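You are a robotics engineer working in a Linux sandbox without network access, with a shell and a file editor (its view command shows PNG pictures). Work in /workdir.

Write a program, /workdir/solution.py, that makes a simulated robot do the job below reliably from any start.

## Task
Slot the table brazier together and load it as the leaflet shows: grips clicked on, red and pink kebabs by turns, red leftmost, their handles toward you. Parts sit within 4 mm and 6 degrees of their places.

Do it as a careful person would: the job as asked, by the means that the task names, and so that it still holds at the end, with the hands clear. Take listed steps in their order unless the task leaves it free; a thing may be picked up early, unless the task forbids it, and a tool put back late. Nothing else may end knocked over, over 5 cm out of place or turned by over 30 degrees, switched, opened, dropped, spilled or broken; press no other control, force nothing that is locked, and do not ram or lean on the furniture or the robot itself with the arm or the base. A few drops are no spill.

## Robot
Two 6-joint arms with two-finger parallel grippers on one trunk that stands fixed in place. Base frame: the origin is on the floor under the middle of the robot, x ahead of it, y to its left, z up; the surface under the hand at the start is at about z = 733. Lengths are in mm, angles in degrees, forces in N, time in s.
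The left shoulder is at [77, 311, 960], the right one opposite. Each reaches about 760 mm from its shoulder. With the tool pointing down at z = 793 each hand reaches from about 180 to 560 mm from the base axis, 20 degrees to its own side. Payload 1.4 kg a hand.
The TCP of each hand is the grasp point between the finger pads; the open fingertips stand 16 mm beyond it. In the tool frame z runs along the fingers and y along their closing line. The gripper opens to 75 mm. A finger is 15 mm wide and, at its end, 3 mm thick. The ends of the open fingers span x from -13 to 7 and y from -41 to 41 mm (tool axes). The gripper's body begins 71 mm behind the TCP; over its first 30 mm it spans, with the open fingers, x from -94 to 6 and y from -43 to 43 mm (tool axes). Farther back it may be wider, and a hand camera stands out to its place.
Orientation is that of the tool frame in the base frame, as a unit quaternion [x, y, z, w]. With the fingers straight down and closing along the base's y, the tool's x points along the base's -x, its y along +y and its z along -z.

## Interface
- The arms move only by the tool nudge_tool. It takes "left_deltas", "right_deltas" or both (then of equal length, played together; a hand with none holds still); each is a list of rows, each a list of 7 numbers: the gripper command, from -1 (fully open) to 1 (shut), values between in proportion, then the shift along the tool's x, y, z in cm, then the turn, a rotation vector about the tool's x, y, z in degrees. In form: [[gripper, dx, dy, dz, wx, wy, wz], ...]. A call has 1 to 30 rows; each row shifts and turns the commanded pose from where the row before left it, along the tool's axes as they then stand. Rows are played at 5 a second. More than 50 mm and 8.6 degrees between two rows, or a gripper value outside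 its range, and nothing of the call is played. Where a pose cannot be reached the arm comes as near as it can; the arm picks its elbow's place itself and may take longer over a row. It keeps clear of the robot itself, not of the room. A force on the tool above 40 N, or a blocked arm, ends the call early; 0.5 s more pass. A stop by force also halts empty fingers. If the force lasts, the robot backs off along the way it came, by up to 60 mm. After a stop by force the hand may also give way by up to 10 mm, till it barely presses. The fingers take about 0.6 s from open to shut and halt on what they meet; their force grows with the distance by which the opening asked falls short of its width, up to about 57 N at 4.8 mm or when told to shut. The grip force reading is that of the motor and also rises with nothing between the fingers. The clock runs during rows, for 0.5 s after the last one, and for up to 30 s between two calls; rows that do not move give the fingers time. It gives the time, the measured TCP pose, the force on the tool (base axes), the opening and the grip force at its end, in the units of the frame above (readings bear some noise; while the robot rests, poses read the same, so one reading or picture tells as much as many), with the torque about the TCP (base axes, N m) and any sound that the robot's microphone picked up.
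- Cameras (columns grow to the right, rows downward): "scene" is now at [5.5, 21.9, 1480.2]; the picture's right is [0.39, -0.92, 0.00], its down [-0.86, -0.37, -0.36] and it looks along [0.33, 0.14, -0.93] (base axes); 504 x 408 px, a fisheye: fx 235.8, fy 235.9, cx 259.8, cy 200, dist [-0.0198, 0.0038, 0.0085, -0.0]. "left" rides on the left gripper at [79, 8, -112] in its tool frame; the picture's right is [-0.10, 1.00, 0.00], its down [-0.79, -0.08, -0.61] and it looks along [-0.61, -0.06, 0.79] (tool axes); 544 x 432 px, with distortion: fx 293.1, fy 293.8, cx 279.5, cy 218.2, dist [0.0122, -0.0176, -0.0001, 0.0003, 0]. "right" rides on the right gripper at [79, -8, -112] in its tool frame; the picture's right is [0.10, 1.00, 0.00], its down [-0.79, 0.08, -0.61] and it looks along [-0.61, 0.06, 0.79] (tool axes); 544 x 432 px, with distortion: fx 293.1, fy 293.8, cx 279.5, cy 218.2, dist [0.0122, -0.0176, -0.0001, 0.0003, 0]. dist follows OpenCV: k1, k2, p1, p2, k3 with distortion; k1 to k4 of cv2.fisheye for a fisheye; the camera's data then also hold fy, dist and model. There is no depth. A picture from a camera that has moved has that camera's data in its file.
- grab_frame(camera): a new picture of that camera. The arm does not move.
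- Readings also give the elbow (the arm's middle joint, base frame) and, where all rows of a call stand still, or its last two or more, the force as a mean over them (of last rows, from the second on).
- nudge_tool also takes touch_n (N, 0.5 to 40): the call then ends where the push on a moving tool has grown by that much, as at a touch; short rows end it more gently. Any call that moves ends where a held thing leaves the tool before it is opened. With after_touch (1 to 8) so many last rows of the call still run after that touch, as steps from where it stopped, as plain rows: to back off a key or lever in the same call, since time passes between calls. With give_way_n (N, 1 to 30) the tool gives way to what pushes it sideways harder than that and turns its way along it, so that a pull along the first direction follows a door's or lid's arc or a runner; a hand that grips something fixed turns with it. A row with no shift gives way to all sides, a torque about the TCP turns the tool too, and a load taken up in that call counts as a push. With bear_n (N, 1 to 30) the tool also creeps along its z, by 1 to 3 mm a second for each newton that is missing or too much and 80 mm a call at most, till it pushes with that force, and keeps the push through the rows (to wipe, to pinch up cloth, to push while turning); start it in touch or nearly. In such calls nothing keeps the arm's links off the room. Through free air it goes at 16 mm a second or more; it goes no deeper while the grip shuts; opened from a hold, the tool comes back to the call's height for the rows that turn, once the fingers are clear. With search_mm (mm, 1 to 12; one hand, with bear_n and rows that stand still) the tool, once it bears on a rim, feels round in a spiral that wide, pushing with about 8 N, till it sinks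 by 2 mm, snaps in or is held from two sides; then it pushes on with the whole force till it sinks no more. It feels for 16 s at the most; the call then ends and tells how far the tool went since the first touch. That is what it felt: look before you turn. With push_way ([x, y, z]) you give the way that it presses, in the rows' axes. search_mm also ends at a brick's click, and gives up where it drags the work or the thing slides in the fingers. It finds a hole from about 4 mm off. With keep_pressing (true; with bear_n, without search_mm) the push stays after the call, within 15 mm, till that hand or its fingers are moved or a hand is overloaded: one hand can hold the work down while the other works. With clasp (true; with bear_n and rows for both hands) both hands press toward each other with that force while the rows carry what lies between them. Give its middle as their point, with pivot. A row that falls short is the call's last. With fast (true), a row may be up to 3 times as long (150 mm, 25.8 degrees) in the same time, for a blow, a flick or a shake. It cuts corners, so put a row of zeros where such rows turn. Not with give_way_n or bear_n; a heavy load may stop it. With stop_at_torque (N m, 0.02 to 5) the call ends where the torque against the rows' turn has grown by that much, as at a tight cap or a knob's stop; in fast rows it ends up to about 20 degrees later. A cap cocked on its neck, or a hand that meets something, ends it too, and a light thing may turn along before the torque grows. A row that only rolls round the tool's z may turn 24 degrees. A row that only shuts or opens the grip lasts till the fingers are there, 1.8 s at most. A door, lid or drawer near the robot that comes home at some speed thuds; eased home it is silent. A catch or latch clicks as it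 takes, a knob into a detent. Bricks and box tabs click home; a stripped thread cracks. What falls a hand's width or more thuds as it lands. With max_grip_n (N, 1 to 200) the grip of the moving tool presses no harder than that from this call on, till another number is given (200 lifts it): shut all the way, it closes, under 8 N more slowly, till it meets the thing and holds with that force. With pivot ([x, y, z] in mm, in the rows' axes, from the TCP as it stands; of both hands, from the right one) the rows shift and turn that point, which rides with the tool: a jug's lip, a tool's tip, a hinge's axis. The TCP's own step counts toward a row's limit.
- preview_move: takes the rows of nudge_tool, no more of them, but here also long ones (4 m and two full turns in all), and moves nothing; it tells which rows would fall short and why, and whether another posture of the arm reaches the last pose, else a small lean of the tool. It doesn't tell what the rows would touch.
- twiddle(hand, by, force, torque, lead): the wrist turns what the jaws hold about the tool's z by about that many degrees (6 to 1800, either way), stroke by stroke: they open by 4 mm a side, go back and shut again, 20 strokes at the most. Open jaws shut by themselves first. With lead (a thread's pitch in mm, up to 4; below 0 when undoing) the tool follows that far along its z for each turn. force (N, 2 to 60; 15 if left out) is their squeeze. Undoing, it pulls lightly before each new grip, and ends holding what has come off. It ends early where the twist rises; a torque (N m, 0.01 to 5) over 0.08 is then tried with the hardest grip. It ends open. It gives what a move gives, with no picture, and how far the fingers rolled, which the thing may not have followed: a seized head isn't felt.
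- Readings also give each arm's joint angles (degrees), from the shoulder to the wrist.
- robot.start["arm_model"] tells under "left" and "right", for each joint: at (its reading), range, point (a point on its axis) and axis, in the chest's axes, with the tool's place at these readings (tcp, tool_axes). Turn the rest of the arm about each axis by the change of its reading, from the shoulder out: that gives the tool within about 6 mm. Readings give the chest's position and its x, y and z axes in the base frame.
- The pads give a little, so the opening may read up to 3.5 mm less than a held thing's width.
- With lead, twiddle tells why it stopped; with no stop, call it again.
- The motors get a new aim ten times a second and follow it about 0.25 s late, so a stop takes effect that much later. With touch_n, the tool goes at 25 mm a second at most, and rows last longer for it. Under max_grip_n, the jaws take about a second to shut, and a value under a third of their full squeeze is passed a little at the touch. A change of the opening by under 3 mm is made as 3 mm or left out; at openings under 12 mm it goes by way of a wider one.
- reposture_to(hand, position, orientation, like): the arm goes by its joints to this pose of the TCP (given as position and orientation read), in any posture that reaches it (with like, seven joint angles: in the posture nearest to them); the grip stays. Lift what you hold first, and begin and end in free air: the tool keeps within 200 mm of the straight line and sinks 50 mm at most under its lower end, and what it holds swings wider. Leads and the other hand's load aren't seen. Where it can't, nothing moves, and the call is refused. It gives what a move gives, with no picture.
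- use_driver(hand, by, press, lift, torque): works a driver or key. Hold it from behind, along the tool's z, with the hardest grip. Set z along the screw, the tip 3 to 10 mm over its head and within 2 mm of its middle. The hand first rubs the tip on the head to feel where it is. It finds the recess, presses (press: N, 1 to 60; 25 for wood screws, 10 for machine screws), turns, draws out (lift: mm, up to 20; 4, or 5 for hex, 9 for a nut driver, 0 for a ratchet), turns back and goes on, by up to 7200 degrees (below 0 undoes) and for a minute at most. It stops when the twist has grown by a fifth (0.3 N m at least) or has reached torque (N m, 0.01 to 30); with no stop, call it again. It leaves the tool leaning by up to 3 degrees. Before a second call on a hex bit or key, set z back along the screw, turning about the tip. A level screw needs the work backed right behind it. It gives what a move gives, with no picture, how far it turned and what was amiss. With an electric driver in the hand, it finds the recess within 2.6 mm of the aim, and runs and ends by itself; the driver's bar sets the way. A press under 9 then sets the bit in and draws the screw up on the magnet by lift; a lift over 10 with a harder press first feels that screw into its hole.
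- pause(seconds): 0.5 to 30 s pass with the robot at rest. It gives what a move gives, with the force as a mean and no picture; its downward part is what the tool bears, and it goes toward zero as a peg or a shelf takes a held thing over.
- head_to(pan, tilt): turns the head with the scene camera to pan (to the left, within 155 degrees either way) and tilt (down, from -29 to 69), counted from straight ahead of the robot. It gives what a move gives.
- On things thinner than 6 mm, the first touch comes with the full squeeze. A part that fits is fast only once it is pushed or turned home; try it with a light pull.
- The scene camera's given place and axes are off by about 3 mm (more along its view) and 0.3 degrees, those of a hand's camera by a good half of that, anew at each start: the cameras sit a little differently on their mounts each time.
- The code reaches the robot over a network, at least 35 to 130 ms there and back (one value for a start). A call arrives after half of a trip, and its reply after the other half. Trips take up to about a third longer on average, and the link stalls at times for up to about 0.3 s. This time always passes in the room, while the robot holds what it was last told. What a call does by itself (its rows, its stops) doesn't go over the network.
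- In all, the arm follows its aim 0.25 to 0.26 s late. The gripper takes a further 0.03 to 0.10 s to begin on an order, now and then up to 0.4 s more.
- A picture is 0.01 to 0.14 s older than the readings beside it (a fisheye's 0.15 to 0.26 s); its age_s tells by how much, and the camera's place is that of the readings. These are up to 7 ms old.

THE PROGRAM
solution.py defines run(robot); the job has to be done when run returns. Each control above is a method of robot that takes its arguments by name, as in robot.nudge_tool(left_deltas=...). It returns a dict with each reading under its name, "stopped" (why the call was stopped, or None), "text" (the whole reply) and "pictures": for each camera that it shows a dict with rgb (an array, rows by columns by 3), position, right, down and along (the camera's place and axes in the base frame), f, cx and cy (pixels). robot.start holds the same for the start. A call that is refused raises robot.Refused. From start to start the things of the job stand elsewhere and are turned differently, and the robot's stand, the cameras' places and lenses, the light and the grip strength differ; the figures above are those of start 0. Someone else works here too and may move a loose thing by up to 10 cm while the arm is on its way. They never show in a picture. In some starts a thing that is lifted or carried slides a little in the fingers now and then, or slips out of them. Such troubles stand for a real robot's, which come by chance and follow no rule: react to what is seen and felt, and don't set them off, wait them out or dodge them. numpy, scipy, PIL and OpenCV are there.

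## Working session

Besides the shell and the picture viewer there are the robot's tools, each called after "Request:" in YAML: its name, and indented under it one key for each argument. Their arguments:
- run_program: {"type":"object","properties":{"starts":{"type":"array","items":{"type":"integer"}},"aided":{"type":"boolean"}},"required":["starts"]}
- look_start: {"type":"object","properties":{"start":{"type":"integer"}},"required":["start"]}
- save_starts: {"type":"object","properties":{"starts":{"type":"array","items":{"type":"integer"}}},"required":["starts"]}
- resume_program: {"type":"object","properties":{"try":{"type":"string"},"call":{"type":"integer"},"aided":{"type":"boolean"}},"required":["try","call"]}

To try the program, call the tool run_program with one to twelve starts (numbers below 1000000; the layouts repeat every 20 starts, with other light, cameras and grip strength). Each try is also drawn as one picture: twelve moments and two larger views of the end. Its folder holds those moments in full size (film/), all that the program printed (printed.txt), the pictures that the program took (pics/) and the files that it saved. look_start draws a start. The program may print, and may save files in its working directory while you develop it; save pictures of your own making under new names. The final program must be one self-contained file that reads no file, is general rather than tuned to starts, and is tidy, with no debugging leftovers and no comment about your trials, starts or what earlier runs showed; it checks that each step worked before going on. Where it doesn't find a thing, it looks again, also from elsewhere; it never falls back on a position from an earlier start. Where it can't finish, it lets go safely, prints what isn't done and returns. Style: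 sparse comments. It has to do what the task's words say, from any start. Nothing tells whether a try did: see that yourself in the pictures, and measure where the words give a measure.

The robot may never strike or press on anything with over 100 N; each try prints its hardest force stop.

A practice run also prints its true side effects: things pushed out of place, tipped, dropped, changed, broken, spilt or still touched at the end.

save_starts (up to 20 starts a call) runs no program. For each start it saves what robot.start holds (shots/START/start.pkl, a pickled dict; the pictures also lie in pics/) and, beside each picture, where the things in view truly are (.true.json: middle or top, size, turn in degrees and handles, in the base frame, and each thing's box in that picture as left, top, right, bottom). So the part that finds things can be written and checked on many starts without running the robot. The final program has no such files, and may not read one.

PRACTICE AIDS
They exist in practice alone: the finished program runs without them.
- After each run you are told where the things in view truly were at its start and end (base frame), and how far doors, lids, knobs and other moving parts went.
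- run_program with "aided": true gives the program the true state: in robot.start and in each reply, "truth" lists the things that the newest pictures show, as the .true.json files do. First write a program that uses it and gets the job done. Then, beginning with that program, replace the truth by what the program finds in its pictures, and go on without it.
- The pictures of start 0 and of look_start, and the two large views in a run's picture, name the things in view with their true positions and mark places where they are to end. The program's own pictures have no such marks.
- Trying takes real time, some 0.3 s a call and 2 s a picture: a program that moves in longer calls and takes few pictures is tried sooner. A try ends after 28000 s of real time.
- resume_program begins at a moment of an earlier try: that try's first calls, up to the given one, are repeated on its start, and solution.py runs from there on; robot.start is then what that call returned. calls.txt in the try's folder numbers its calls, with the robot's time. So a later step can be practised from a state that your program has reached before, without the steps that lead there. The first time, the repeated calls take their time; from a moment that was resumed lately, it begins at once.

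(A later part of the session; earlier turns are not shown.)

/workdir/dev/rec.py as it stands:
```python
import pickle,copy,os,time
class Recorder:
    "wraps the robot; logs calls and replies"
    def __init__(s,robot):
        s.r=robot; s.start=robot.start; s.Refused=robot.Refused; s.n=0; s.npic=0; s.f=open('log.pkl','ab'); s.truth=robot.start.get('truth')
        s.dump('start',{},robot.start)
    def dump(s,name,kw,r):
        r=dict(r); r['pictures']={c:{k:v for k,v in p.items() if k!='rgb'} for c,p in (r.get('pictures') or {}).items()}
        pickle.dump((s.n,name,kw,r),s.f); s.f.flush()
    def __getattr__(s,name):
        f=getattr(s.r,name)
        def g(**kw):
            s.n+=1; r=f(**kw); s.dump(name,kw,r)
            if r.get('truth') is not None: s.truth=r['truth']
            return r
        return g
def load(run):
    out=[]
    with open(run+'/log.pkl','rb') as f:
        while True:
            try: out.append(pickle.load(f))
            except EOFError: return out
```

```bash
cd /workdir; sed -n 170,250p src/b_shapes.py; cat src/d_vision.py
```

```text
def grip_shape():
    s = Shape()
    s.prism(mirrored([(29.6, 0.4), (29.6, 25.6)]), (-6.1, 6.1), BROWN, UPRIGHT, solid=True)
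    return s.finish(8)


def kebab_shape(meat, radius, roll=np.eye(4)):
    s = Shape()
    s.slack = 0.55
    s.prism(rounded(7.3, 6.1, 2.5, 3), (-159.3, -96), BROWN, roll @ LENGTHWISE, solid=True, face=0, creases=False)
    for a, b in ((-96, -48), (48, 89.5)):
        s.prism([(a, -4.6), (b, -4.6), (b, 4.6), (a, 4.6)], (-1, 1), ANY, roll, solid=True)
    s.slack = 1.3
    s.prism(circle(radius, 10), (-52, 52), meat, LENGTHWISE, solid=True, ends=(), face=0, creases=False)
    return s.finish()


def tray_shape():
    s = Shape()
    s.block((-142, 142), (-149, 149), (0, 4), WHITE)
    s.slack = 1.2
    s.prism(rounded(144, 151, 14), (3, 10), WHITE, face=0)
    for a in (1, -1):
        s.block((-138, 138), sorted((a * 147, a * 151)), (0, 11), WHITE)
        s.block(sorted((a * 140, a * 144)), (-145, 145), (0, 11), WHITE)
    return s.finish(30)


RACK_PITCH, RACK_FLOOR = 55.0, 6.0


def rack_shape():
    s = Shape()
    for x in (-40, 40):
        s.block((x - 9, x + 9), (-28, 3 * RACK_PITCH + 28), (0, RACK_FLOOR), ANY)
        for k in range(4):
            s.block((x - 9, x + 9), (k * RACK_PITCH - 11, k * RACK_PITCH + 11), (RACK_FLOOR, 22), ANY)
    return s.finish(30)


def leaflet_shape():
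    s = Shape()
    s.prism(mirrored([(210, 0), (210, 306)]), (-5, 0), WHITE, turn("x", 59), solid=True, ends=(1,))
    s.solid([(x, y, z) for x in (-210, 210) for y, z in ((5, 0), (160, 0), (160, 250))], WHITE)
    return s.finish(60)


SHAPES = dict(base=base_shape(), end_plate=end_plate_shape(), side_plate=side_plate_shape(), grate=grate_shape(),
              briquette=briquette_shape(), grip=grip_shape(), red_kebab=kebab_shape(RED, 14.4),
              pink_kebab=kebab_shape(PINK, 11.9), tray=tray_shape(), rack=rack_shape(), leaflet=leaflet_shape())
# A skewer that has fallen may lie with its blade on edge.
ON_EDGE = dict(red_kebab=kebab_shape(RED, 14.4, UPRIGHT), pink_kebab=kebab_shape(PINK, 11.9, UPRIGHT))

# Corners of the finger on the +y side, with its pad at y = 0.
FINGER_OUTER = np.array([[6.4, 2.2, 16], [6.2, 6.9, -9.7], [7.3, 18.5, -41.5], [7.8, 22.1, -51.7]])
FINGER_BACK = np.array([[-5.2, 0, 15.8], [-17.6, 0, 1.6], [-33.4, 1.2, -14.5]])


@functools.lru_cache(maxsize=200)
def hand_shape(hand, opening):
    s = Shape()
    for a in (1, -1):
        def moved(points):
            return (np.array(points, float) + (0, opening / 2, 0)) * (1, a, 1)
        s.solid(moved([(x, y, z) for z, thick, back in ((16, 3, -5.5), (-10, 6.5, -33))
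                       for x in (6.5, back) for y in (0, thick)]), DARK)
        s.solid(moved([(x, y, z) for z, thick, back in ((-10, 6.5, -33), (-53, 23, -80))
                       for x in (6.5, back) for y in (0, thick)]), DARK)
        s.solid(moved(list(itertools.product((-94, 6.5), (-35 if a == SIDE[hand] else 2, 23), (-70, -53)))), DARK)
        for p, q in zip(FINGER_OUTER, FINGER_OUTER[1:]):
            s.line(*moved([p, q]), ((1, 0, 0), (0, a, 0.2)), DARK)
        for p, q in zip(FINGER_BACK, FINGER_BACK[1:]):
            s.line(*moved([p, q]), ((0, -a, 0), (-0.7, 0, 0.7)), DARK)
    s.block((-94, 10), (-43, 43), (-82, -68), DARK)
    s.block((-94, -73), (-20, 20), (-103, -82), DARK)
    s.solid([(x, y, z) for x, y in circle(31, 8, -44) for z in (-195, -82)], DARK)
    s.body = len(s.solids)
    s.block((73, 99), (8 * SIDE[hand] - 13, 8 * SIDE[hand] + 13), (-132, -106), DARK)
    s.block((-15, 73), (-8, 8), (-145, -125), DARK)
    return s.finish(10)
from c_belief import *  # DEV


# ---------------------------------------------------------------- vision

TO_RGB = np.array([[1, 1, 1], [2 / 3, -1 / 3, -1 / 3], [1 / 3, 1 / 3, -2 / 3]])
TO_COLOUR = np.linalg.inv(TO_RGB)
# Brightness, hue and saturation, weighted so that shadows count for little.
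METRIC = np.array([[0.8, 0, 0], [0, 4.5, 0.8], [0, -2.25, 1.6]])
TO_FEATURE = (TO_COLOUR @ METRIC).astype(np.float32)


def sample(image, uv):
    flat = np.asarray(uv, np.float32).reshape(-1, 2)
    maps = np.pad(flat, ((0, -len(flat) % 1024), (0, 0))).reshape(-1, 1024, 2)
    out = cv2.remap(image, maps, None, cv2.INTER_LINEAR, borderMode=cv2.BORDER_REPLICATE)
    return out.reshape(-1, *image.shape[2:])[:len(flat)].reshape(uv.shape[:-1] + image.shape[2:])


class View:
    """One picture with its lens."""

    def __init__(self, camera, picture):
        self.camera, self.key = camera, (camera, "mount")
        self.rgb = np.ascontiguousarray(picture["rgb"], np.float32)
        self.log = np.log(self.rgb + 8)
        self.features = self.log @ TO_FEATURE
        self.size = np.array(self.rgb.shape[1::-1])
        self.focal = np.array([picture["f"], picture.get("fy", picture["f"])], float)
        self.centre = np.array([picture["cx"], picture["cy"]], float)
        self.dist = np.r_[picture.get("dist", []), np.zeros(5)]
        self.fisheye = "fish" in str(picture.get("model"))

    def project(self, X):
        """Pixels of points given in the camera's frame."""
        k = self.dist
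        if self.fisheye:
            r = np.maximum(norm(X[..., :2]), 1e-6)
            t = np.minimum(np.arctan2(r, X[..., 2]), 1.5)
            xy = X[..., :2] * (t * (1 + k[0] * t ** 2 + k[1] * t ** 4 + k[2] * t ** 6 + k[3] * t ** 8) / r)[..., None]
        else:
            x, y = np.moveaxis(np.clip(X[..., :2] / np.maximum(X[..., 2:], 1e-3), -50, 50), -1, 0)
            r = np.minimum(x * x + y * y, 2)
            f = 1 + k[0] * r + k[1] * r ** 2 + k[4] * r ** 3
            xy = np.stack([x * f + 2 * k[2] * x * y + k[3] * (r + 2 * x * x),
                           y * f + 2 * k[3] * x * y + k[2] * (r + 2 * y * y)], -1)
        return xy * self.focal + self.centre

    def inside(self, uv, border=5):
        return ((uv > border) & (uv < self.size - 1 - border)).all(-1)


def cast(belief, camera, eye, points, skip=(), grow=1.5):
    """For rays from the eye through the points: where each enters and leaves each solid (1 is the point)."""
    names = [n for n in list(belief.things) + list(HANDS) if n not in skip]
    S = belief.solids(names)
    pad = np.repeat(np.where(np.isin(S.owners, HANDS), grow, -0.3), S.counts)
    room = (pad - S.planes @ np.r_[eye, 1]).astype(np.float32)
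    slope = (points - eye).astype(np.float32) @ S.planes[:, :3].T.astype(np.float32)
    t = room / np.where(np.abs(slope) < 1e-6, np.float32(1e-6), slope)
    enter = np.maximum.reduceat(np.where(slope <= -1e-6, t, np.float32(-1e6)), S.starts, 1)
    leave = np.minimum.reduceat(np.where(slope > -1e-6, t, np.float32(1e6)), S.starts, 1)
    hit = (enter < leave) & (leave > 0)
    if camera in HANDS:
        hit[:, np.flatnonzero(S.owners == camera)[belief.shape(camera).body:]] = False
    return np.where(hit, enter, np.inf), leave, S


def behind_arms(belief, camera, eye, points):
    balls = np.vstack([arm_spheres(hand, belief.pose(hand)) for hand in HANDS if hand != camera]) - eye
    rays = unit(points - eye)
    along = np.clip(rays @ balls.T, 0, norm(points - eye)[:, None])
    return (norm(along[..., None] * rays[:, None] - balls) < np.resize(ARM_RADII, len(balls))).any(1)


def visible_edges(belief, view, names):
    """Points on the things' edges that the camera should see, with the contrast expected across each."""
    if not names:
        return None
    C = belief.pose(view.key)
    eye, rows = C[:3, 3], []
    for k, name in enumerate(names):
        T, s = belief.pose(name), belief.shape(name).samples
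        X = carry(T, s[:, :3])
        along, n1, n2 = (s[:, i:i + 3] @ T[:3, :3].T for i in (3, 6, 9))
        ray, scale = unit(eye - X), view.focal[0] / norm(eye - X)
        f1, f2 = (n1 * ray).sum(1), (n2 * ray).sum(1)
        crease = (f1 > 0) & (f2 > 0)
        keep = np.where(crease, np.minimum(f1 * s[:, 12], f2 * s[:, 13]) * scale > 3, np.maximum(f1, f2) > 0)
        keep &= view.inside(view.project(carry(inv(C), X))) & (np.abs((along * ray).sum(1)) < 0.97)
        rows.append(np.c_[s, X, along, n1 + n2, scale, crease, np.full(len(s), k)][keep])
    rows = np.vstack(rows)
    if not len(rows):
        return None
    X, owner = rows[:, 17:20], rows[:, 28].astype(int)
    enter, leave, S = cast(belief, view.camera, eye, X)
    depth = norm(X - eye)[:, None]
    own = S.owners == np.array(names)[owner][:, None]
    ahead = (enter - 1) * depth < -1.0
    blocking = ahead & ~(own & (((1 - leave) * depth < 1) & ((leave - enter) * depth < 8)
                                | np.isin(S.owners, HANDS)))
    behind = np.where(ahead | (own & ((enter - 1) * depth < 5)), np.inf, enter)
    to_table = (TABLE - eye[2]) / np.minimum(X[:, 2] - eye[2], -1e-6)
    foot = eye + (X - eye) * to_table[:, None]
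    ground = np.where((np.abs(foot[:, 0] - 530) < 320) & (np.abs(foot[:, 1]) < 650), WOOD, ANY)
    backdrop = np.where(behind.min(1) < to_table, S.colours[behind.argmin(1)], ground)
    colour = rows[:, 15].astype(int)
    contrast = (COLOURS[backdrop] - COLOURS[colour]) @ METRIC
    contrast[(rows[:, 27] > 0) | (backdrop == ANY) | (colour == ANY) | (norm(contrast) < 0.4)] = 0
    keep = ~blocking.any(1) & ~behind_arms(belief, view.camera, eye, X)
    if not keep.any():
        return None
    rows, X, owner = rows[keep], X[keep], owner[keep]
    uv = view.project(carry(inv(C), X))
    tangent = view.project(carry(inv(C), X + rows[:, 20:23])) - uv
    across = unit(tangent)[:, ::-1] * (1, -1)
    across *= np.where(((view.project(carry(inv(C), X + rows[:, 23:26])) - uv) * across).sum(1) < 0, -1, 1)[:, None]
    pixels = norm(tangent) * rows[:, 14]
    line = np.unique(owner * 10000 + rows[:, 16], return_inverse=True)[1]
    length = np.bincount(line, pixels)[line]
    count = pixels / length * np.minimum(length / 10, np.sqrt(length / 10))
    return SimpleNamespace(names=names, owner=owner, local=rows[:, :3], across=across, contrast=contrast[keep],
                           count=count, sigma=np.hypot(0.4, rows[:, 16] % 1 * 10 * rows[:, 26]), uv=uv)


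def linearise(belief, view, E, basis):
    """Pixels of the edge points, and their derivatives along the columns of a basis of the state."""
    C, camera = belief.locate(view.key)
    uv, D = np.zeros((len(E.owner), 2)), np.zeros((len(E.owner), 2, basis.shape[1]))
    for k, name in enumerate(E.names):
        mine = E.owner == k
        if mine.any():
            T, G = belief.locate(name)
            X = carry(inv(C) @ T, E.local[mine])
            twist = adjoint(inv(C)) @ (G - camera) @ basis
            uv[mine] = view.project(X)
            lens = np.stack([view.project(X + 0.1 * e) - uv[mine] for e in np.eye(3)], -1) * 10
            D[mine] = lens @ (twist[:3] + DEG * np.cross(twist[3:].T, X[:, None]).transpose(0, 2, 1))
    return uv, D


def rough_matches(view, E, uv, D):
    """Annealed random search for steps that lay the edges on the picture's; the best few that differ."""
    rng = np.random.default_rng(0)
    _, reach, axes = np.linalg.svd(D.reshape(-1, D.shape[2]) / np.sqrt(len(uv)), full_matrices=False)
    if reach[0] < 1.0:
        return np.zeros((1, D.shape[2]))
    axes, reach = axes[reach > 0.5][:8], reach[reach > 0.5][:8]
    weight = E.count * np.where(norm(E.contrast) > 0, 1, 0.6)
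    pick = np.searchsorted(np.cumsum(weight), (np.arange(200) + 0.5) * weight.sum() / 200)
    pick, times = np.unique(pick, return_counts=True)
    weight = times / 200 * min(weight.sum(), 40) * 1.5
    move = (D[pick] @ axes.T).astype(np.float32).reshape(-1, len(axes))
    signed, way = norm(E.contrast[pick]) > 0, (unit(E.contrast[pick]) / 0.35).astype(np.float32)
    scale = float(np.clip(reach[0] / 3, 1.3, 7))
    z = rng.normal(size=(int(np.clip(60 * np.prod(1 + reach / scale), 400, 9000)), len(axes))) * 1.25
    z[0] = 0
    while True:
        soft = cv2.GaussianBlur(view.features, (0, 0), scale * 0.55)
        at = uv[pick].astype(np.float32) + (z.astype(np.float32) @ move.T).reshape(len(z), -1, 2)
        off = (E.across[pick] * scale).astype(np.float32)
        step = sample(soft, at + off) - sample(soft, at - off)
        fit = np.tanh(np.where(signed, np.einsum("pnc,nc->pn", step, way),
                               np.sqrt(np.einsum("pnc,pnc->pn", step, step)) / 0.35))
        z = z[np.argsort(0.35 * (z ** 2).sum(1) - fit @ weight)]
        best = []
        while len(z) and len(best) < 30:
            best.append(z[0])
            z = z[norm((z - z[0]) * reach) > (2.0 if scale == 1 else 0.8 * scale)]
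        if scale == 1:
            return np.array(best[:4]) @ axes
        scale = max(scale / 1.45, 1)
        z = np.repeat(best, 8 + 120 // np.arange(2, len(best) + 2), 0)
        z = np.vstack([best, z + rng.normal(size=z.shape) * np.minimum(scale / reach / 2, 0.6)])


def find_peaks(view, E, uv):
    """Offsets and strengths of the picture's edges across each model edge."""
    t = np.arange(-6, 6.01, 0.5)
    along = E.across[:, ::-1] * (1, -1)
    at = uv[:, None] + t[:, None] * E.across[:, None]
    profile = sum(sample(view.rgb, at + s * along[:, None]) for s in (-1.5, -0.5, 0.5, 1.5)) / 4
    slope = (profile[:, 3:] - profile[:, :-3]) / (profile.mean(1, keepdims=True) + 12) @ TO_FEATURE
    signed = (norm(E.contrast) > 0)[:, None]
    r = np.where(signed, (slope * unit(E.contrast)[:, None]).sum(2), norm(slope))
    a, b, c = r[:, :-2], r[:, 1:-1], r[:, 2:]
    offset = t[1:-4] + 0.75 + 0.25 * (a - c) / np.minimum(a - 2 * b + c, -1e-6)
    strength = np.clip((b - np.where(signed, 0.04, 0.07)) / np.maximum(0.15, 0.7 * b.max(1, keepdims=True)), 0, 1)
    peak = (b > a) & (b >= c)
    return np.where(peak, offset, 99), np.where(peak, strength, 0)


def refine(belief, view, E, start, basis, z):
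    """Robust least squares from one rough match."""
    for widths in ((1.8, 1.5, 1.3), (1.3, 1.1, 1.0), (1.0, 0.9, 0.9)):
        belief.x = start + basis @ z
        if widths[0] > 1.5:
            E = visible_edges(belief, view, E.names) or E
        uv, D = linearise(belief, view, E, basis)
        J = np.einsum("nk,nkr->nr", E.across, D)
        offset, strength = find_peaks(view, E, uv)
        origin, index = z, np.arange(len(uv))
        for width in widths:
            miss = offset - (J @ (z - origin))[:, None]
            match = strength / (1 + (miss / (width * E.sigma[:, None] / 0.6)) ** 2) ** 2
            best = match.argmax(1)
            weight = match[index, best] * E.count / E.sigma ** 2
            information = np.eye(len(z)) + (J.T * weight) @ J
            z = np.linalg.solve(information, (J.T * weight) @ (offset[index, best] + J @ origin))
    agree = (np.minimum(2 * strength, 1) * (np.abs(miss) < 2 * E.sigma[:, None])).max(1)
    share = E.count * np.where(norm(E.contrast) > 0, 1, 0.5)
    close = (agree + match[index, best]) @ share / share.sum() / 2
    return SimpleNamespace(z=z, spread=np.linalg.inv(information), seen=E.count.sum(), close=close,
                           quality=agree @ share / share.sum())


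def fit(belief, view, names, least=0.55):
    """Lays the things' edges on the picture and updates the belief if they agree."""
    E = visible_edges(belief, view, names)
    if E is None or E.count.sum() < 3:
        return SimpleNamespace(ok=False, moved=False, seen=0.0, quality=0.0, step=0.0)
    H = np.vstack([belief.relative(name, view.key)[1] for name in names])
    variance, axes = np.linalg.eigh(H @ belief.P @ H.T)
    basis = belief.P @ H.T @ (axes[:, variance > 1e-6] / np.sqrt(variance[variance > 1e-6]))
    start, seen = belief.x.copy(), E.count.sum()
    matches = rough_matches(view, E, *linearise(belief, view, E, basis))
    modes = [refine(belief, view, E, start, basis, z) for z in matches]
    score = np.array([min(10 + 1.5 * seen, 70) * m.close * min(m.seen / seen, 1) ** 0.3 - m.z @ m.z / 2 for m in modes])
    best, odds = modes[score.argmax()], np.exp(score - score.max())
    best.step, best.moved = norm(best.z), False
    best.ok = best.quality > least and best.step < 6.5
    belief.x = start + basis @ best.z * best.ok
    if best.ok:
        doubt = sum(p * np.outer(m.z - best.z, m.z - best.z) for p, m in zip(odds / odds.sum(), modes))
        belief.P -= basis @ (np.eye(len(best.z)) - best.spread - doubt) @ basis.T
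    return best


def track(belief, view, name, slack=None):
    """Fits a thing where it is believed to be and, if that agrees badly, with more freedom."""
    before = belief.x.copy(), belief.P.copy()
    tight = fit(belief, view, [name])
    if slack is None or tight.seen < 8 or tight.quality > 0.78:
        return tight
    after = belief.x, belief.P
    belief.x, belief.P = before
    belief.loosen(name, *slack)
    loose = fit(belief, view, [name])
    if loose.ok and loose.quality > tight.quality + 0.1 and loose.seen > 0.6 * tight.seen:
        loose.moved = True
        return loose
    belief.x, belief.P = after
    return tight
```

```bash
cd /workdir; cat dev/go.sh dev/driver.py dev/lg.py; sed -n 1,125p src/g_looking.py
```

```text
#!/bin/bash
# usage: go.sh [run ck [steps]]  -> writes the dev driver as solution.py
cd /workdir; cp dev/driver.py solution.py
if [ -n "$2" ]; then sed -i "s/^RESUME=None/RESUME=('$(basename runs/$1*)',$2)/" solution.py; fi
if [ -n "$3" ]; then sed -i "s/^STEPS=999/STEPS=$3/" solution.py; fi
grep -E "^(RESUME|STEPS)" solution.py
if [ -n "$DROPS" ]; then sed -i "s/^DROPS={}/DROPS=dict($DROPS)/" solution.py; grep ^DROPS solution.py; fi

if [ -n "$TOPPLE" ]; then sed -i "s/^TOPPLE={}/TOPPLE=dict($TOPPLE)/" solution.py; grep ^TOPPLE solution.py; fi
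if [ -n "$OFFSET" ]; then sed -i "s/^OFFSET={}/OFFSET=dict($OFFSET)/" solution.py; grep ^OFFSET solution.py; fi
if [ -n "$UNTIL" ]; then sed -i "s/^UNTIL=99/UNTIL=$UNTIL/" solution.py; grep ^UNTIL solution.py; fi
import sys,os; sys.path[:0]=['/workdir/src','/workdir/dev']
import traceback
from j_job import *
from hook import *
notes(); watch(Watcher)
RESUME=None
STEPS=999
DROPS={}
TOPPLE={}
OFFSET={}
UNTIL=99
class Dev(Job):
    steps=0; doom=None; tested=set(); dice=np.random.default_rng(int(os.getcwd().split('start')[-1])+1000*int(os.getcwd().split('/')[-1][:3]))
    def step(s):
        checkpoint(s,' '.join(map(short,list(s.placed)[-1:]))+f" clock {s.reply['clock']:.0f} "+(errs(s.belief,s.robot.truth) if s.robot.truth else ''))
        Dev.steps+=1
        if Dev.steps>STEPS or len(s.placed)>=UNTIL: raise KeyboardInterrupt
        return Job.step(s)
    def seize(s,hand,name,g):
        Dev.doom=None; Job.seize(s,hand,name,g)
        if name not in Dev.tested and Dev.dice.random()<DROPS.get(KINDS[name],0):
            Dev.doom=30. if Dev.dice.random()<0.3 else Dev.dice.uniform(80,380)
        Dev.tested.add(name)
    def carry_on(s,hand,name,due):
        if KINDS[name] in TOPPLE and s.belief.things[name].parent:
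            ang=TOPPLE.pop(KINDS[name]); B=s.belief; sh=B.shape(name); local=inv(B.relative(name,hand)[0])
            x,y,a=Dev.dice.uniform((230,-150,0),(560,520,360),(8000,3)).T
            rest=shift(x,y)@turn('z',a); P=shift(z=45 if 'kebab' in name else 8)@grounded(sh,rest@turn('x',ang))
            room=floor_room(B,set(B.things)-{name},grounded(sh,rest@turn('x',90)),sh.skin)
            ok=np.argsort(-room*((B.solve(hand,P@local)[1]>5)&(B.solve(hand,shift(z=90)@P@local)[1]>5)))[:200]
            k=next(k for k in ok if clearance(B,hand,P[k]@local)>1)
            s.go(hand,shift(z=60)@P[k]@local); s.glide(hand,P[k]@local); log('    TOPPLE',to_vector(P[k]))
            s.jaws(hand,70); s.glide(hand,shift(z=80)@B.pose(hand)); s.jaws(hand,0,6); raise Setback('toppled')
        return Job.carry_on(s,hand,name,due)
    def put(s,hand,name,place):
        if KINDS[name] not in OFFSET: return Job.put(s,hand,name,place)
        p=copy.copy(place); p.pose=place.pose@shift(*OFFSET.pop(KINDS[name])); log('    OFFSET',name)
        Job.put(s,hand,name,p); s.placed[name]=place
    def play(s,hand,commands,**o):
        B=s.belief
        if Dev.doom is not None and B.held(hand) and commands.any():
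            P=forward(hand,commands); way=np.r_[0,np.cumsum(gap(P[:-1],P[1:])[0])]
            if way[-1]>Dev.doom:
                k=int(np.searchsorted(way,Dev.doom)); Dev.doom=None
                Job.play(s,hand,commands[:k+1],**o); s.command[hand]=commands[k]; s.aim[hand]=B.joints[hand]
                log('    DROP',B.held(hand),centre(B,B.held(hand)[0]))
                s.jaws(hand,min(75,B.opening[hand]+30)); s.jaws(hand,0,6)
                return 'the held thing left the tool'
            Dev.doom-=way[-1]
        return Job.play(s,hand,commands,**o)
def run(robot):
    R=Dev(Recorder(robot))
    if RESUME: restore(R,*RESUME)
    try: R.work()
    except KeyboardInterrupt: pass
    except Exception: log(traceback.format_exc())
    checkpoint(R,'end')
import sys,re,glob
"lg.py RUN [from_call [to_call]] [-p]: compact dev.log"
a=[x for x in sys.argv[1:] if x[0]!='-']; P='-p' in sys.argv; S='-s' in sys.argv
lo=int(a[1]) if len(a)>1 else 0; hi=int(a[2]) if len(a)>2 else 1e9; n=0; tb=None
for l in open(glob.glob(f'/workdir/runs/{a[0]}*/dev.log')[0]):
    m=re.match(r'(?:CHECKPOINT |  \[)(\d+)',l)
    if m: n=int(m[1])
    if not lo<=n<=hi: continue
    l=l.rstrip()
    if 'Traceback' in l: tb=[]; continue
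    if tb is not None:
        m=re.match(r'  File .*line (\d+), in (\S+)',l)
        if m: tb.append(m[2]+':'+m[1])
        elif l[:1] not in(' ',''): print('  !!',l,' '.join(tb[3:])); tb=None
        continue
    if not l: continue
    if l.startswith('CHECK'):
        w=l.split(); keep=[x for x in w[1:] if ':' not in x or float(x.split(':')[1].split('/')[0])>10 or float(x.split('/')[1])>4 or (x.count('/')==2 and 8<float(x.split('/')[2])<150)]
        print('CK',' '.join(keep))
    elif l.startswith('  ['):
        if P: print(l)
    elif l.split()[0]=='fills': pass
    elif not S or l.split()[0] in('choose','end','pocket','slide','relay','check'): print(' ',re.sub(r'\s+',' ',l.replace('np.float64','')).replace('[ ','[').strip()[:170])
from f_motion import *  # DEV
def note(*words): pass  # DEV


# ---------------------------------------------------------------- looking

LANDMARKS = ("base", "grate", "briquette", "end_plate", "side_plate", "grip", "tray", "red_kebab", "pink_kebab")


def centre(belief, name):
    return carry(belief.pose(name), [belief.shape(name).middle])[0]


def viewpoints(belief, hand, targets, distances, rng, count=500):
    """Random tool poses from which the hand's camera sees one of the points past the fingers."""
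    targets = np.atleast_2d(targets)
    targets = targets[rng.integers(len(targets), size=count)]
    way = targets - shoulder(hand)
    joints = np.zeros((count, 6))
    joints[:, 0] = np.arctan2(way[:, 1], way[:, 0]) / DEG
    joints[:, 3:] = rng.uniform((25, -45, -105), (105, 45, 105), (count, 3))
    tools = forward(hand, joints)
    rays = unit(np.c_[rng.uniform(-0.38, -0.1, count), rng.uniform(-0.2, 0.2, count), np.ones(count)])
    seen = CAMERA_PLACE[hand] + rays * rng.uniform(*distances, (count, 1))
    tools[:, :3, 3] = targets - np.einsum("nij,nj->ni", tools[:, :3, :3], seen)
    joints, spare = belief.solve(hand, tools)
    return joints[spare > 6]


def doubt_after(belief, view, names, H, root):
    """Log volume of the uncertainty of H x that a picture of these things would leave."""
    information = np.eye(root.shape[1])
    E = visible_edges(belief, view, names)
    if E is not None:
        J = np.einsum("nk,nkr->nr", E.across, linearise(belief, view, E, root)[1])
        information += (J.T * E.count * np.where(norm(E.contrast) > 0, 0.5, 0.15) / E.sigma ** 2) @ J
    A = H @ root
    return np.linalg.slogdet(A @ np.linalg.solve(information, A.T) + 0.04 * np.eye(len(H)))[1] / 2


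class Watcher(Rig):
    """Keeps the belief true to the pictures."""

    def __init__(self, robot):
        super().__init__(robot)
        self.rng, self.calibrated = np.random.default_rng(0), set()

    def slack(self, name):
        """How a thing may have moved unnoticed, and about which pose."""
        seated = self.belief.things[name].parent
        return ([2, 2, 3, 2, 2, 2] if seated else [6, 6, 0.3, 0.3, 0.3, 4]), shift(*centre(self.belief, name))

    def explain(self, view, focus=(), extra=3):
        """Fits the things in focus and a few others. Returns the fits by name, and how well they agree."""
        B, names = self.belief, self.belief.named(*LANDMARKS)
        E = visible_edges(B, view, names)
        weight = np.zeros(len(names)) if E is None else np.bincount(
            E.owner, E.count * np.where(norm(E.contrast) > 0, 1, 0.3), len(names))
        others = [names[k] for k in np.argsort(-weight) if weight[k] > 6 and names[k] not in focus]
        anchors = [name for name in others if B.things[name].parent not in HANDS]
        if anchors and B.spread(view.key, anchors[0])[3:].max() > 1.0:
            fit(B, view, anchors[:6])
        fits = {name: track(B, view, name) for name in others[:extra]}
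        fits.update({name: track(B, view, name, self.slack(name)) for name in focus})
        telling = [(f.quality, f.seen) for name, f in fits.items() if B.things[name].parent != view.camera]
        quality, seen = np.array(telling + [(0.75, 5)]).T
        return fits, quality @ seen / seen.sum()

    def observe(self, camera, focus=(), extra=3):
        """Takes a picture and explains it, if need be by an error of the arms. Returns the fits by name."""
        self.view = self.picture(camera)
        B, view = self.belief, self.view
        if camera in HANDS and not B.held(camera) and B.spread(view.key, camera)[1] > 0.12:
            fit(B, view, [camera])
        before = copy.deepcopy(B)
        fits, agreement = self.explain(view, focus, extra)
        arms = {camera, *(B.things[name].parent for name in focus)} & self.calibrated
        for size in (0.25, 1.0) * bool(arms):
            if agreement < 0.72:
                best = copy.deepcopy(vars(B))
                vars(B).update(copy.deepcopy(vars(before)))
                for hand in arms:
                    B.doubt_arm(hand, size)
                refits, better = self.explain(view, focus, extra)
                note("doubt", arms, round(agreement, 2), round(better, 2), better > max(agreement + 0.08, 0.7), size, *[B.value(h, "quirk") for h in arms])  # DEV
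                if better > max(agreement + 0.08, 0.7):
                    fits, agreement = refits, better
                    for found in fits.values():
                        found.moved = True
                else:
                    vars(B).update(best)
        return fits

    def aim_camera(self, hand, targets, names, H, distances=(230, 330), margin=35.0, tries=14):
        """Takes the hand to where a picture of the named things tells most about H x."""
        B = self.belief
        joints = viewpoints(B, hand, targets, distances, self.rng)[:90]
        if len(joints):
            joints = joints[clearance(B, hand, B.true_tool(hand, joints), reach=margin + 5) >= margin][:tries]
        variance, axes = np.linalg.eigh(B.P)
        root, here, costs = axes * np.sqrt(np.maximum(variance, 0)), B.joints[hand], []
        for candidate in joints:
            B.joints[hand] = candidate
            costs.append(doubt_after(B, self.lens[hand], names, H, root) + 0.25 * effort(hand, here, candidate))
        B.joints[hand] = here
        for k in np.argsort(costs)[:3]:
            if plan_path(B, hand, joints[k], 0.75 * margin) is not None:
                self.travel(hand, joints[k], 0.75 * margin)
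                return True
        return False

    def calibrate(self, hand, views=6):
        """Learns how the arm's readings err, from views of the things on its side of the table."""
        B = self.belief
        names = B.named(*LANDMARKS)
        targets = [centre(B, n) for n in names if (centre(B, n)[1] - 30) * SIDE[hand] > -120]
        H = np.vstack([np.eye(len(B.x))[B.blocks[hand, part]] / np.c_[ARM_ERRORS[part]] * 6
                       for part in ("zero", "sag", "stand")])
        for k in range(views):
            wary = B.spread(hand)[3:].max() > 1.0
            if self.aim_camera(hand, targets, names, H, (330, 400) if wary else (230, 340), 80 if wary else 45):
                self.observe(hand, extra=6)
        self.park(hand)
```

```bash
cd /workdir; ls runs/067_start318/pics | grep png | tail -32 | tr '\n' ' '; echo; tail -130 runs/067_start318/calls.txt | cut -c1-110 | head -20; cat dev/hook.py | head -80; cat dev/show.py
```

```text
594_right.png 599_right.png 601_right.png 605_right.png 606_left.png 612_left.png 616_right.png 618_right.png 623_right.png 625_right.png 630_right.png 631_left.png 640_left.png 641_right.png 645_right.png 651_right.png 653_right.png 656_right.png 657_left.png 663_left.png 666_right.png 670_left.png 673_right.png 675_right.png 678_right.png 684_right.png 686_right.png 689_right.png 690_left.png 696_left.png 700_left.png 702_left.png 
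524 937.9 s nudge_tool
525 942.0 s nudge_tool
526 942.0 s grab_frame
527 943.4 s nudge_tool
528 944.5 s nudge_tool
529 945.7 s nudge_tool
530 947.8 s nudge_tool
531 950.0 s nudge_tool
532 950.0 s grab_frame
533 957.3 s nudge_tool
534 957.3 s grab_frame
535 958.8 s nudge_tool
536 964.9 s nudge_tool
537 966.6 s nudge_tool
538 966.7 s grab_frame
539 967.2 s grab_frame
540 970.0 s nudge_tool
541 971.1 s nudge_tool
542 972.1 s nudge_tool
543 974.0 s nudge_tool
import sys,os,time,pickle; sys.path[:0]=['/workdir/src','/workdir/dev']
import d_vision, g_looking
from draw import *
from rec import Recorder
np.set_printoptions(precision=1,suppress=True,linewidth=170)
LOG=None; T0=time.time()
def log(*a):
    global LOG
    if LOG is None: LOG=open('dev.log','a')
    print(*a,file=LOG,flush=True)
def truth_things(B,truth,sig=1.5,seed=0):
    cnt={}; rng=np.random.default_rng(seed)
    for t in truth:
        k,T=true_pose(t); sg=[sig,sig,.3,.1,.1,1]
        if 'plate' in k: sg=[sig,sig,.5,1,.3,1]
        if k in('grate','briquette','grip'): T[2,3]+=TABLE-carry(T,SHAPES[k].corners)[:,2].min()
        if t['tilt']>45: sg=[sig,.5,sig,.5,1,.5] if k=='grip' else [2,2,2,2,2,2]
        if 'kebab' in k:
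            sg=[2,sig,.5,3,1,1]; T[2,3]=751.7
        cnt[k]=cnt.get(k,0)+1; n=k if k in('base','grate') else f'{k}{cnt[k]}'; B.put(n,k,T,sg)
        if k=='end_plate' and t['tilt'] in(98,99) and t['centre'][2]<=745: snap(B,n)
    sp=min(B.named('side_plate'),key=lambda n:B.pose(n)[0,3])
    B.put('rack','rack',shift(*B.pose(sp)[:2,3],TABLE)@turn('z',-90),[1]*6)
    kb=B.named('red_kebab','pink_kebab')
    B.put('tray','tray',shift(*np.mean([carry(B.pose(n),[[-35,0,0]])[0] for n in kb],0)[:2],TABLE)@turn('z',heading(B.pose(kb[0]))),[2,2,.3,.1,.1,1])
    B.fence=np.array([B.pose('tray')[1,3]-380,B.pose('rack')[1,3]+450])
def watch(cls):
    "logs each observation and keeps picture + belief"
    pic,obs=cls.picture,cls.observe
    def picture(s,c):
        s._view=pic(s,c); s._before=pickle.dumps(slim(s.belief)); return s._view
    def observe(s,c,focus=(),*a,**k):
        r=obs(s,c,focus,*a,**k); n=s.robot.n
        txt=' '.join(f"{short(n_)}{'*' if n_ in focus else ''}:{f.seen:.0f}/{f.quality*100:.0f}/{f.step:.1f}" for n_,f in r.items())
        log(f'  [{n}] {c[0].upper()} {txt}')
        v=s._view; os.makedirs('obs',exist_ok=True)
        pickle.dump((c,dict(rgb=v.rgb.astype('u1'),f=v.focal[0],fy=v.focal[1],cx=v.centre[0],cy=v.centre[1],dist=v.dist,model='fish' if v.fisheye else ''),s._before,slim(s.belief),txt),open(f'obs/{n}.pk','wb'))
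        return r
    cls.picture,cls.observe=picture,observe
def slim(B):
    import copy; B=copy.copy(B); return B
def slim_view(v):
    import copy; v=copy.copy(v); v.rgb=v.log=v.features=None; return v
def short(n): return {'end_':'E','side':'S','grat':'G','briq':'Q','grip':'g','red_':'r','pink':'p','base':'B','tray':'T'}.get(n[:4],n)+(n[-1] if n[-1].isdigit() else '')
def checkpoint(R,tag=''):
    d={k:v for k,v in R.__dict__.items() if k not in('robot','_view','_before','reply','view','shots')}
    d['lens']={k:slim_view(v) for k,v in d['lens'].items()}; pickle.dump(d,open(f'ck{R.robot.n}.pk','wb')); log(f'CHECKPOINT {R.robot.n} {tag} t={time.time()-T0:.0f} M{__import__("resource").getrusage(0).ru_maxrss//1000}')
def restore(R,run,n):
    R.__dict__.update(pickle.load(open(f'/workdir/runs/{run}/ck{n}.pk','rb'))); R.robot.n=n; up(R.belief); R.take(R.robot.start)
    for p in R.placed.values(): p.__dict__.setdefault('on','base')
    R.missed=[m for m in R.missed if len(m)==3]
def state(R,h):
    r=R.reply; return f"lag{R.lag(h)} F{np.array(r[h+'_wrist_force'])} w{r[h+'_grip_width']} gf{r[h+'_gripper_force']} {r['stopped'] or ''}"
def snap(B,name):
    T=B.pose(name); p=T[:3,3]
    W=shift(p[0],p[1],0)@turn('z',heading(T))@turn('x',99.0); W[2,3]+=TABLE-carry(W,B.shape(name).corners)[:,2].min()
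    B.put(name,'end_plate',W,[.2]*6); B.loosen(name,[1.5,1.5,0,0,0,1],shift(*carry(W,[(0,0,62)])[0]))
def upgrade(R):
    B=R.belief
    up(B)
def up(B):
    B.__dict__.setdefault('on_edge',set())
    if not hasattr(B,'pressing'): B.pressing=dict.fromkeys(HANDS,0.0)
    if not hasattr(B,'quirky'):
        B.quirky=dict.fromkeys(HANDS,np.zeros(6))
        for h in HANDS: B.renew((h,'quirk'),[.01]*6)
    return B
def tr(R,key):
    return [(t['centre'],t['yaw'],t['tilt']) for t in R.robot.truth if key in t['name']]

def err(B,n,tr):
    k=B.things[n].kind; T=B.pose(n); c=carry(T,[SHAPES[k].middle])[0]
    ts=[true_pose(t)[1] for t in tr if KIND.get(t['name'])==k]
    if not ts: return ''
    W=min(ts,key=lambda W:norm(carry(W,[SHAPES[k].middle])[0]-c))
    return f"{norm(carry(W,[SHAPES[k].middle])[0]-c):.0f}/{abs(wrap(heading(T)-heading(W),180)):.0f}"+(f"/{np.arccos(np.clip(T[:3,2]@W[:3,2],-1,1))/DEG:.0f}" if k in('grip','end_plate') else '')
def errs(B,tr): return ' '.join(f'{short(n)}:{err(B,n,tr)}' for n in B.things if err(B,n,tr))
def notes():
    for m in ('g_looking','i_handling','j_job'): __import__(m).note=lambda *a:log('   ',*a)
# show.py RUN n1 n2 ... [-s scale] [-c cols] [-b (prior)] [-r raw]
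from draw import *
import pickle,sys,glob
a=sys.argv[1:]; opt=lambda k,d:(type(d)(a.pop(a.index(k)+1)),a.remove(k))[0] if k in a else d
sc=opt('-s',1.0); cols=opt('-c',3); crop=opt('-x',''); flags=[x for x in a if x[0]=='-']; a=[x for x in a if x[0]!='-']
run=sorted(glob.glob(f'/workdir/runs/*{a[0]}*'))[-1]; ims=[]
for n in a[1:]:
    c,p,b0,B,txt=pickle.load(open(f'{run}/obs/{n}.pk','rb'))
    if '-b' in flags: B=pickle.loads(b0)
    from hook import up; up(B)
    if '-r' in flags: B.things={'x':SimpleNamespace(kind='grip',parent=None,local=np.eye(4))}; B.renew(('x',),[1]*6)
    ims.append(overlay(B,View(c,p),list(B.things),scale=sc,text=f'{n} {txt}',crop=[int(x) for x in crop.split(',')] if crop else None))
sheet(ims,min(cols,len(ims)),'/workdir/v/o.png')
```

```bash
cd /workdir; bash dev/go.sh
```

```text
RESUME=None
STEPS=999
```

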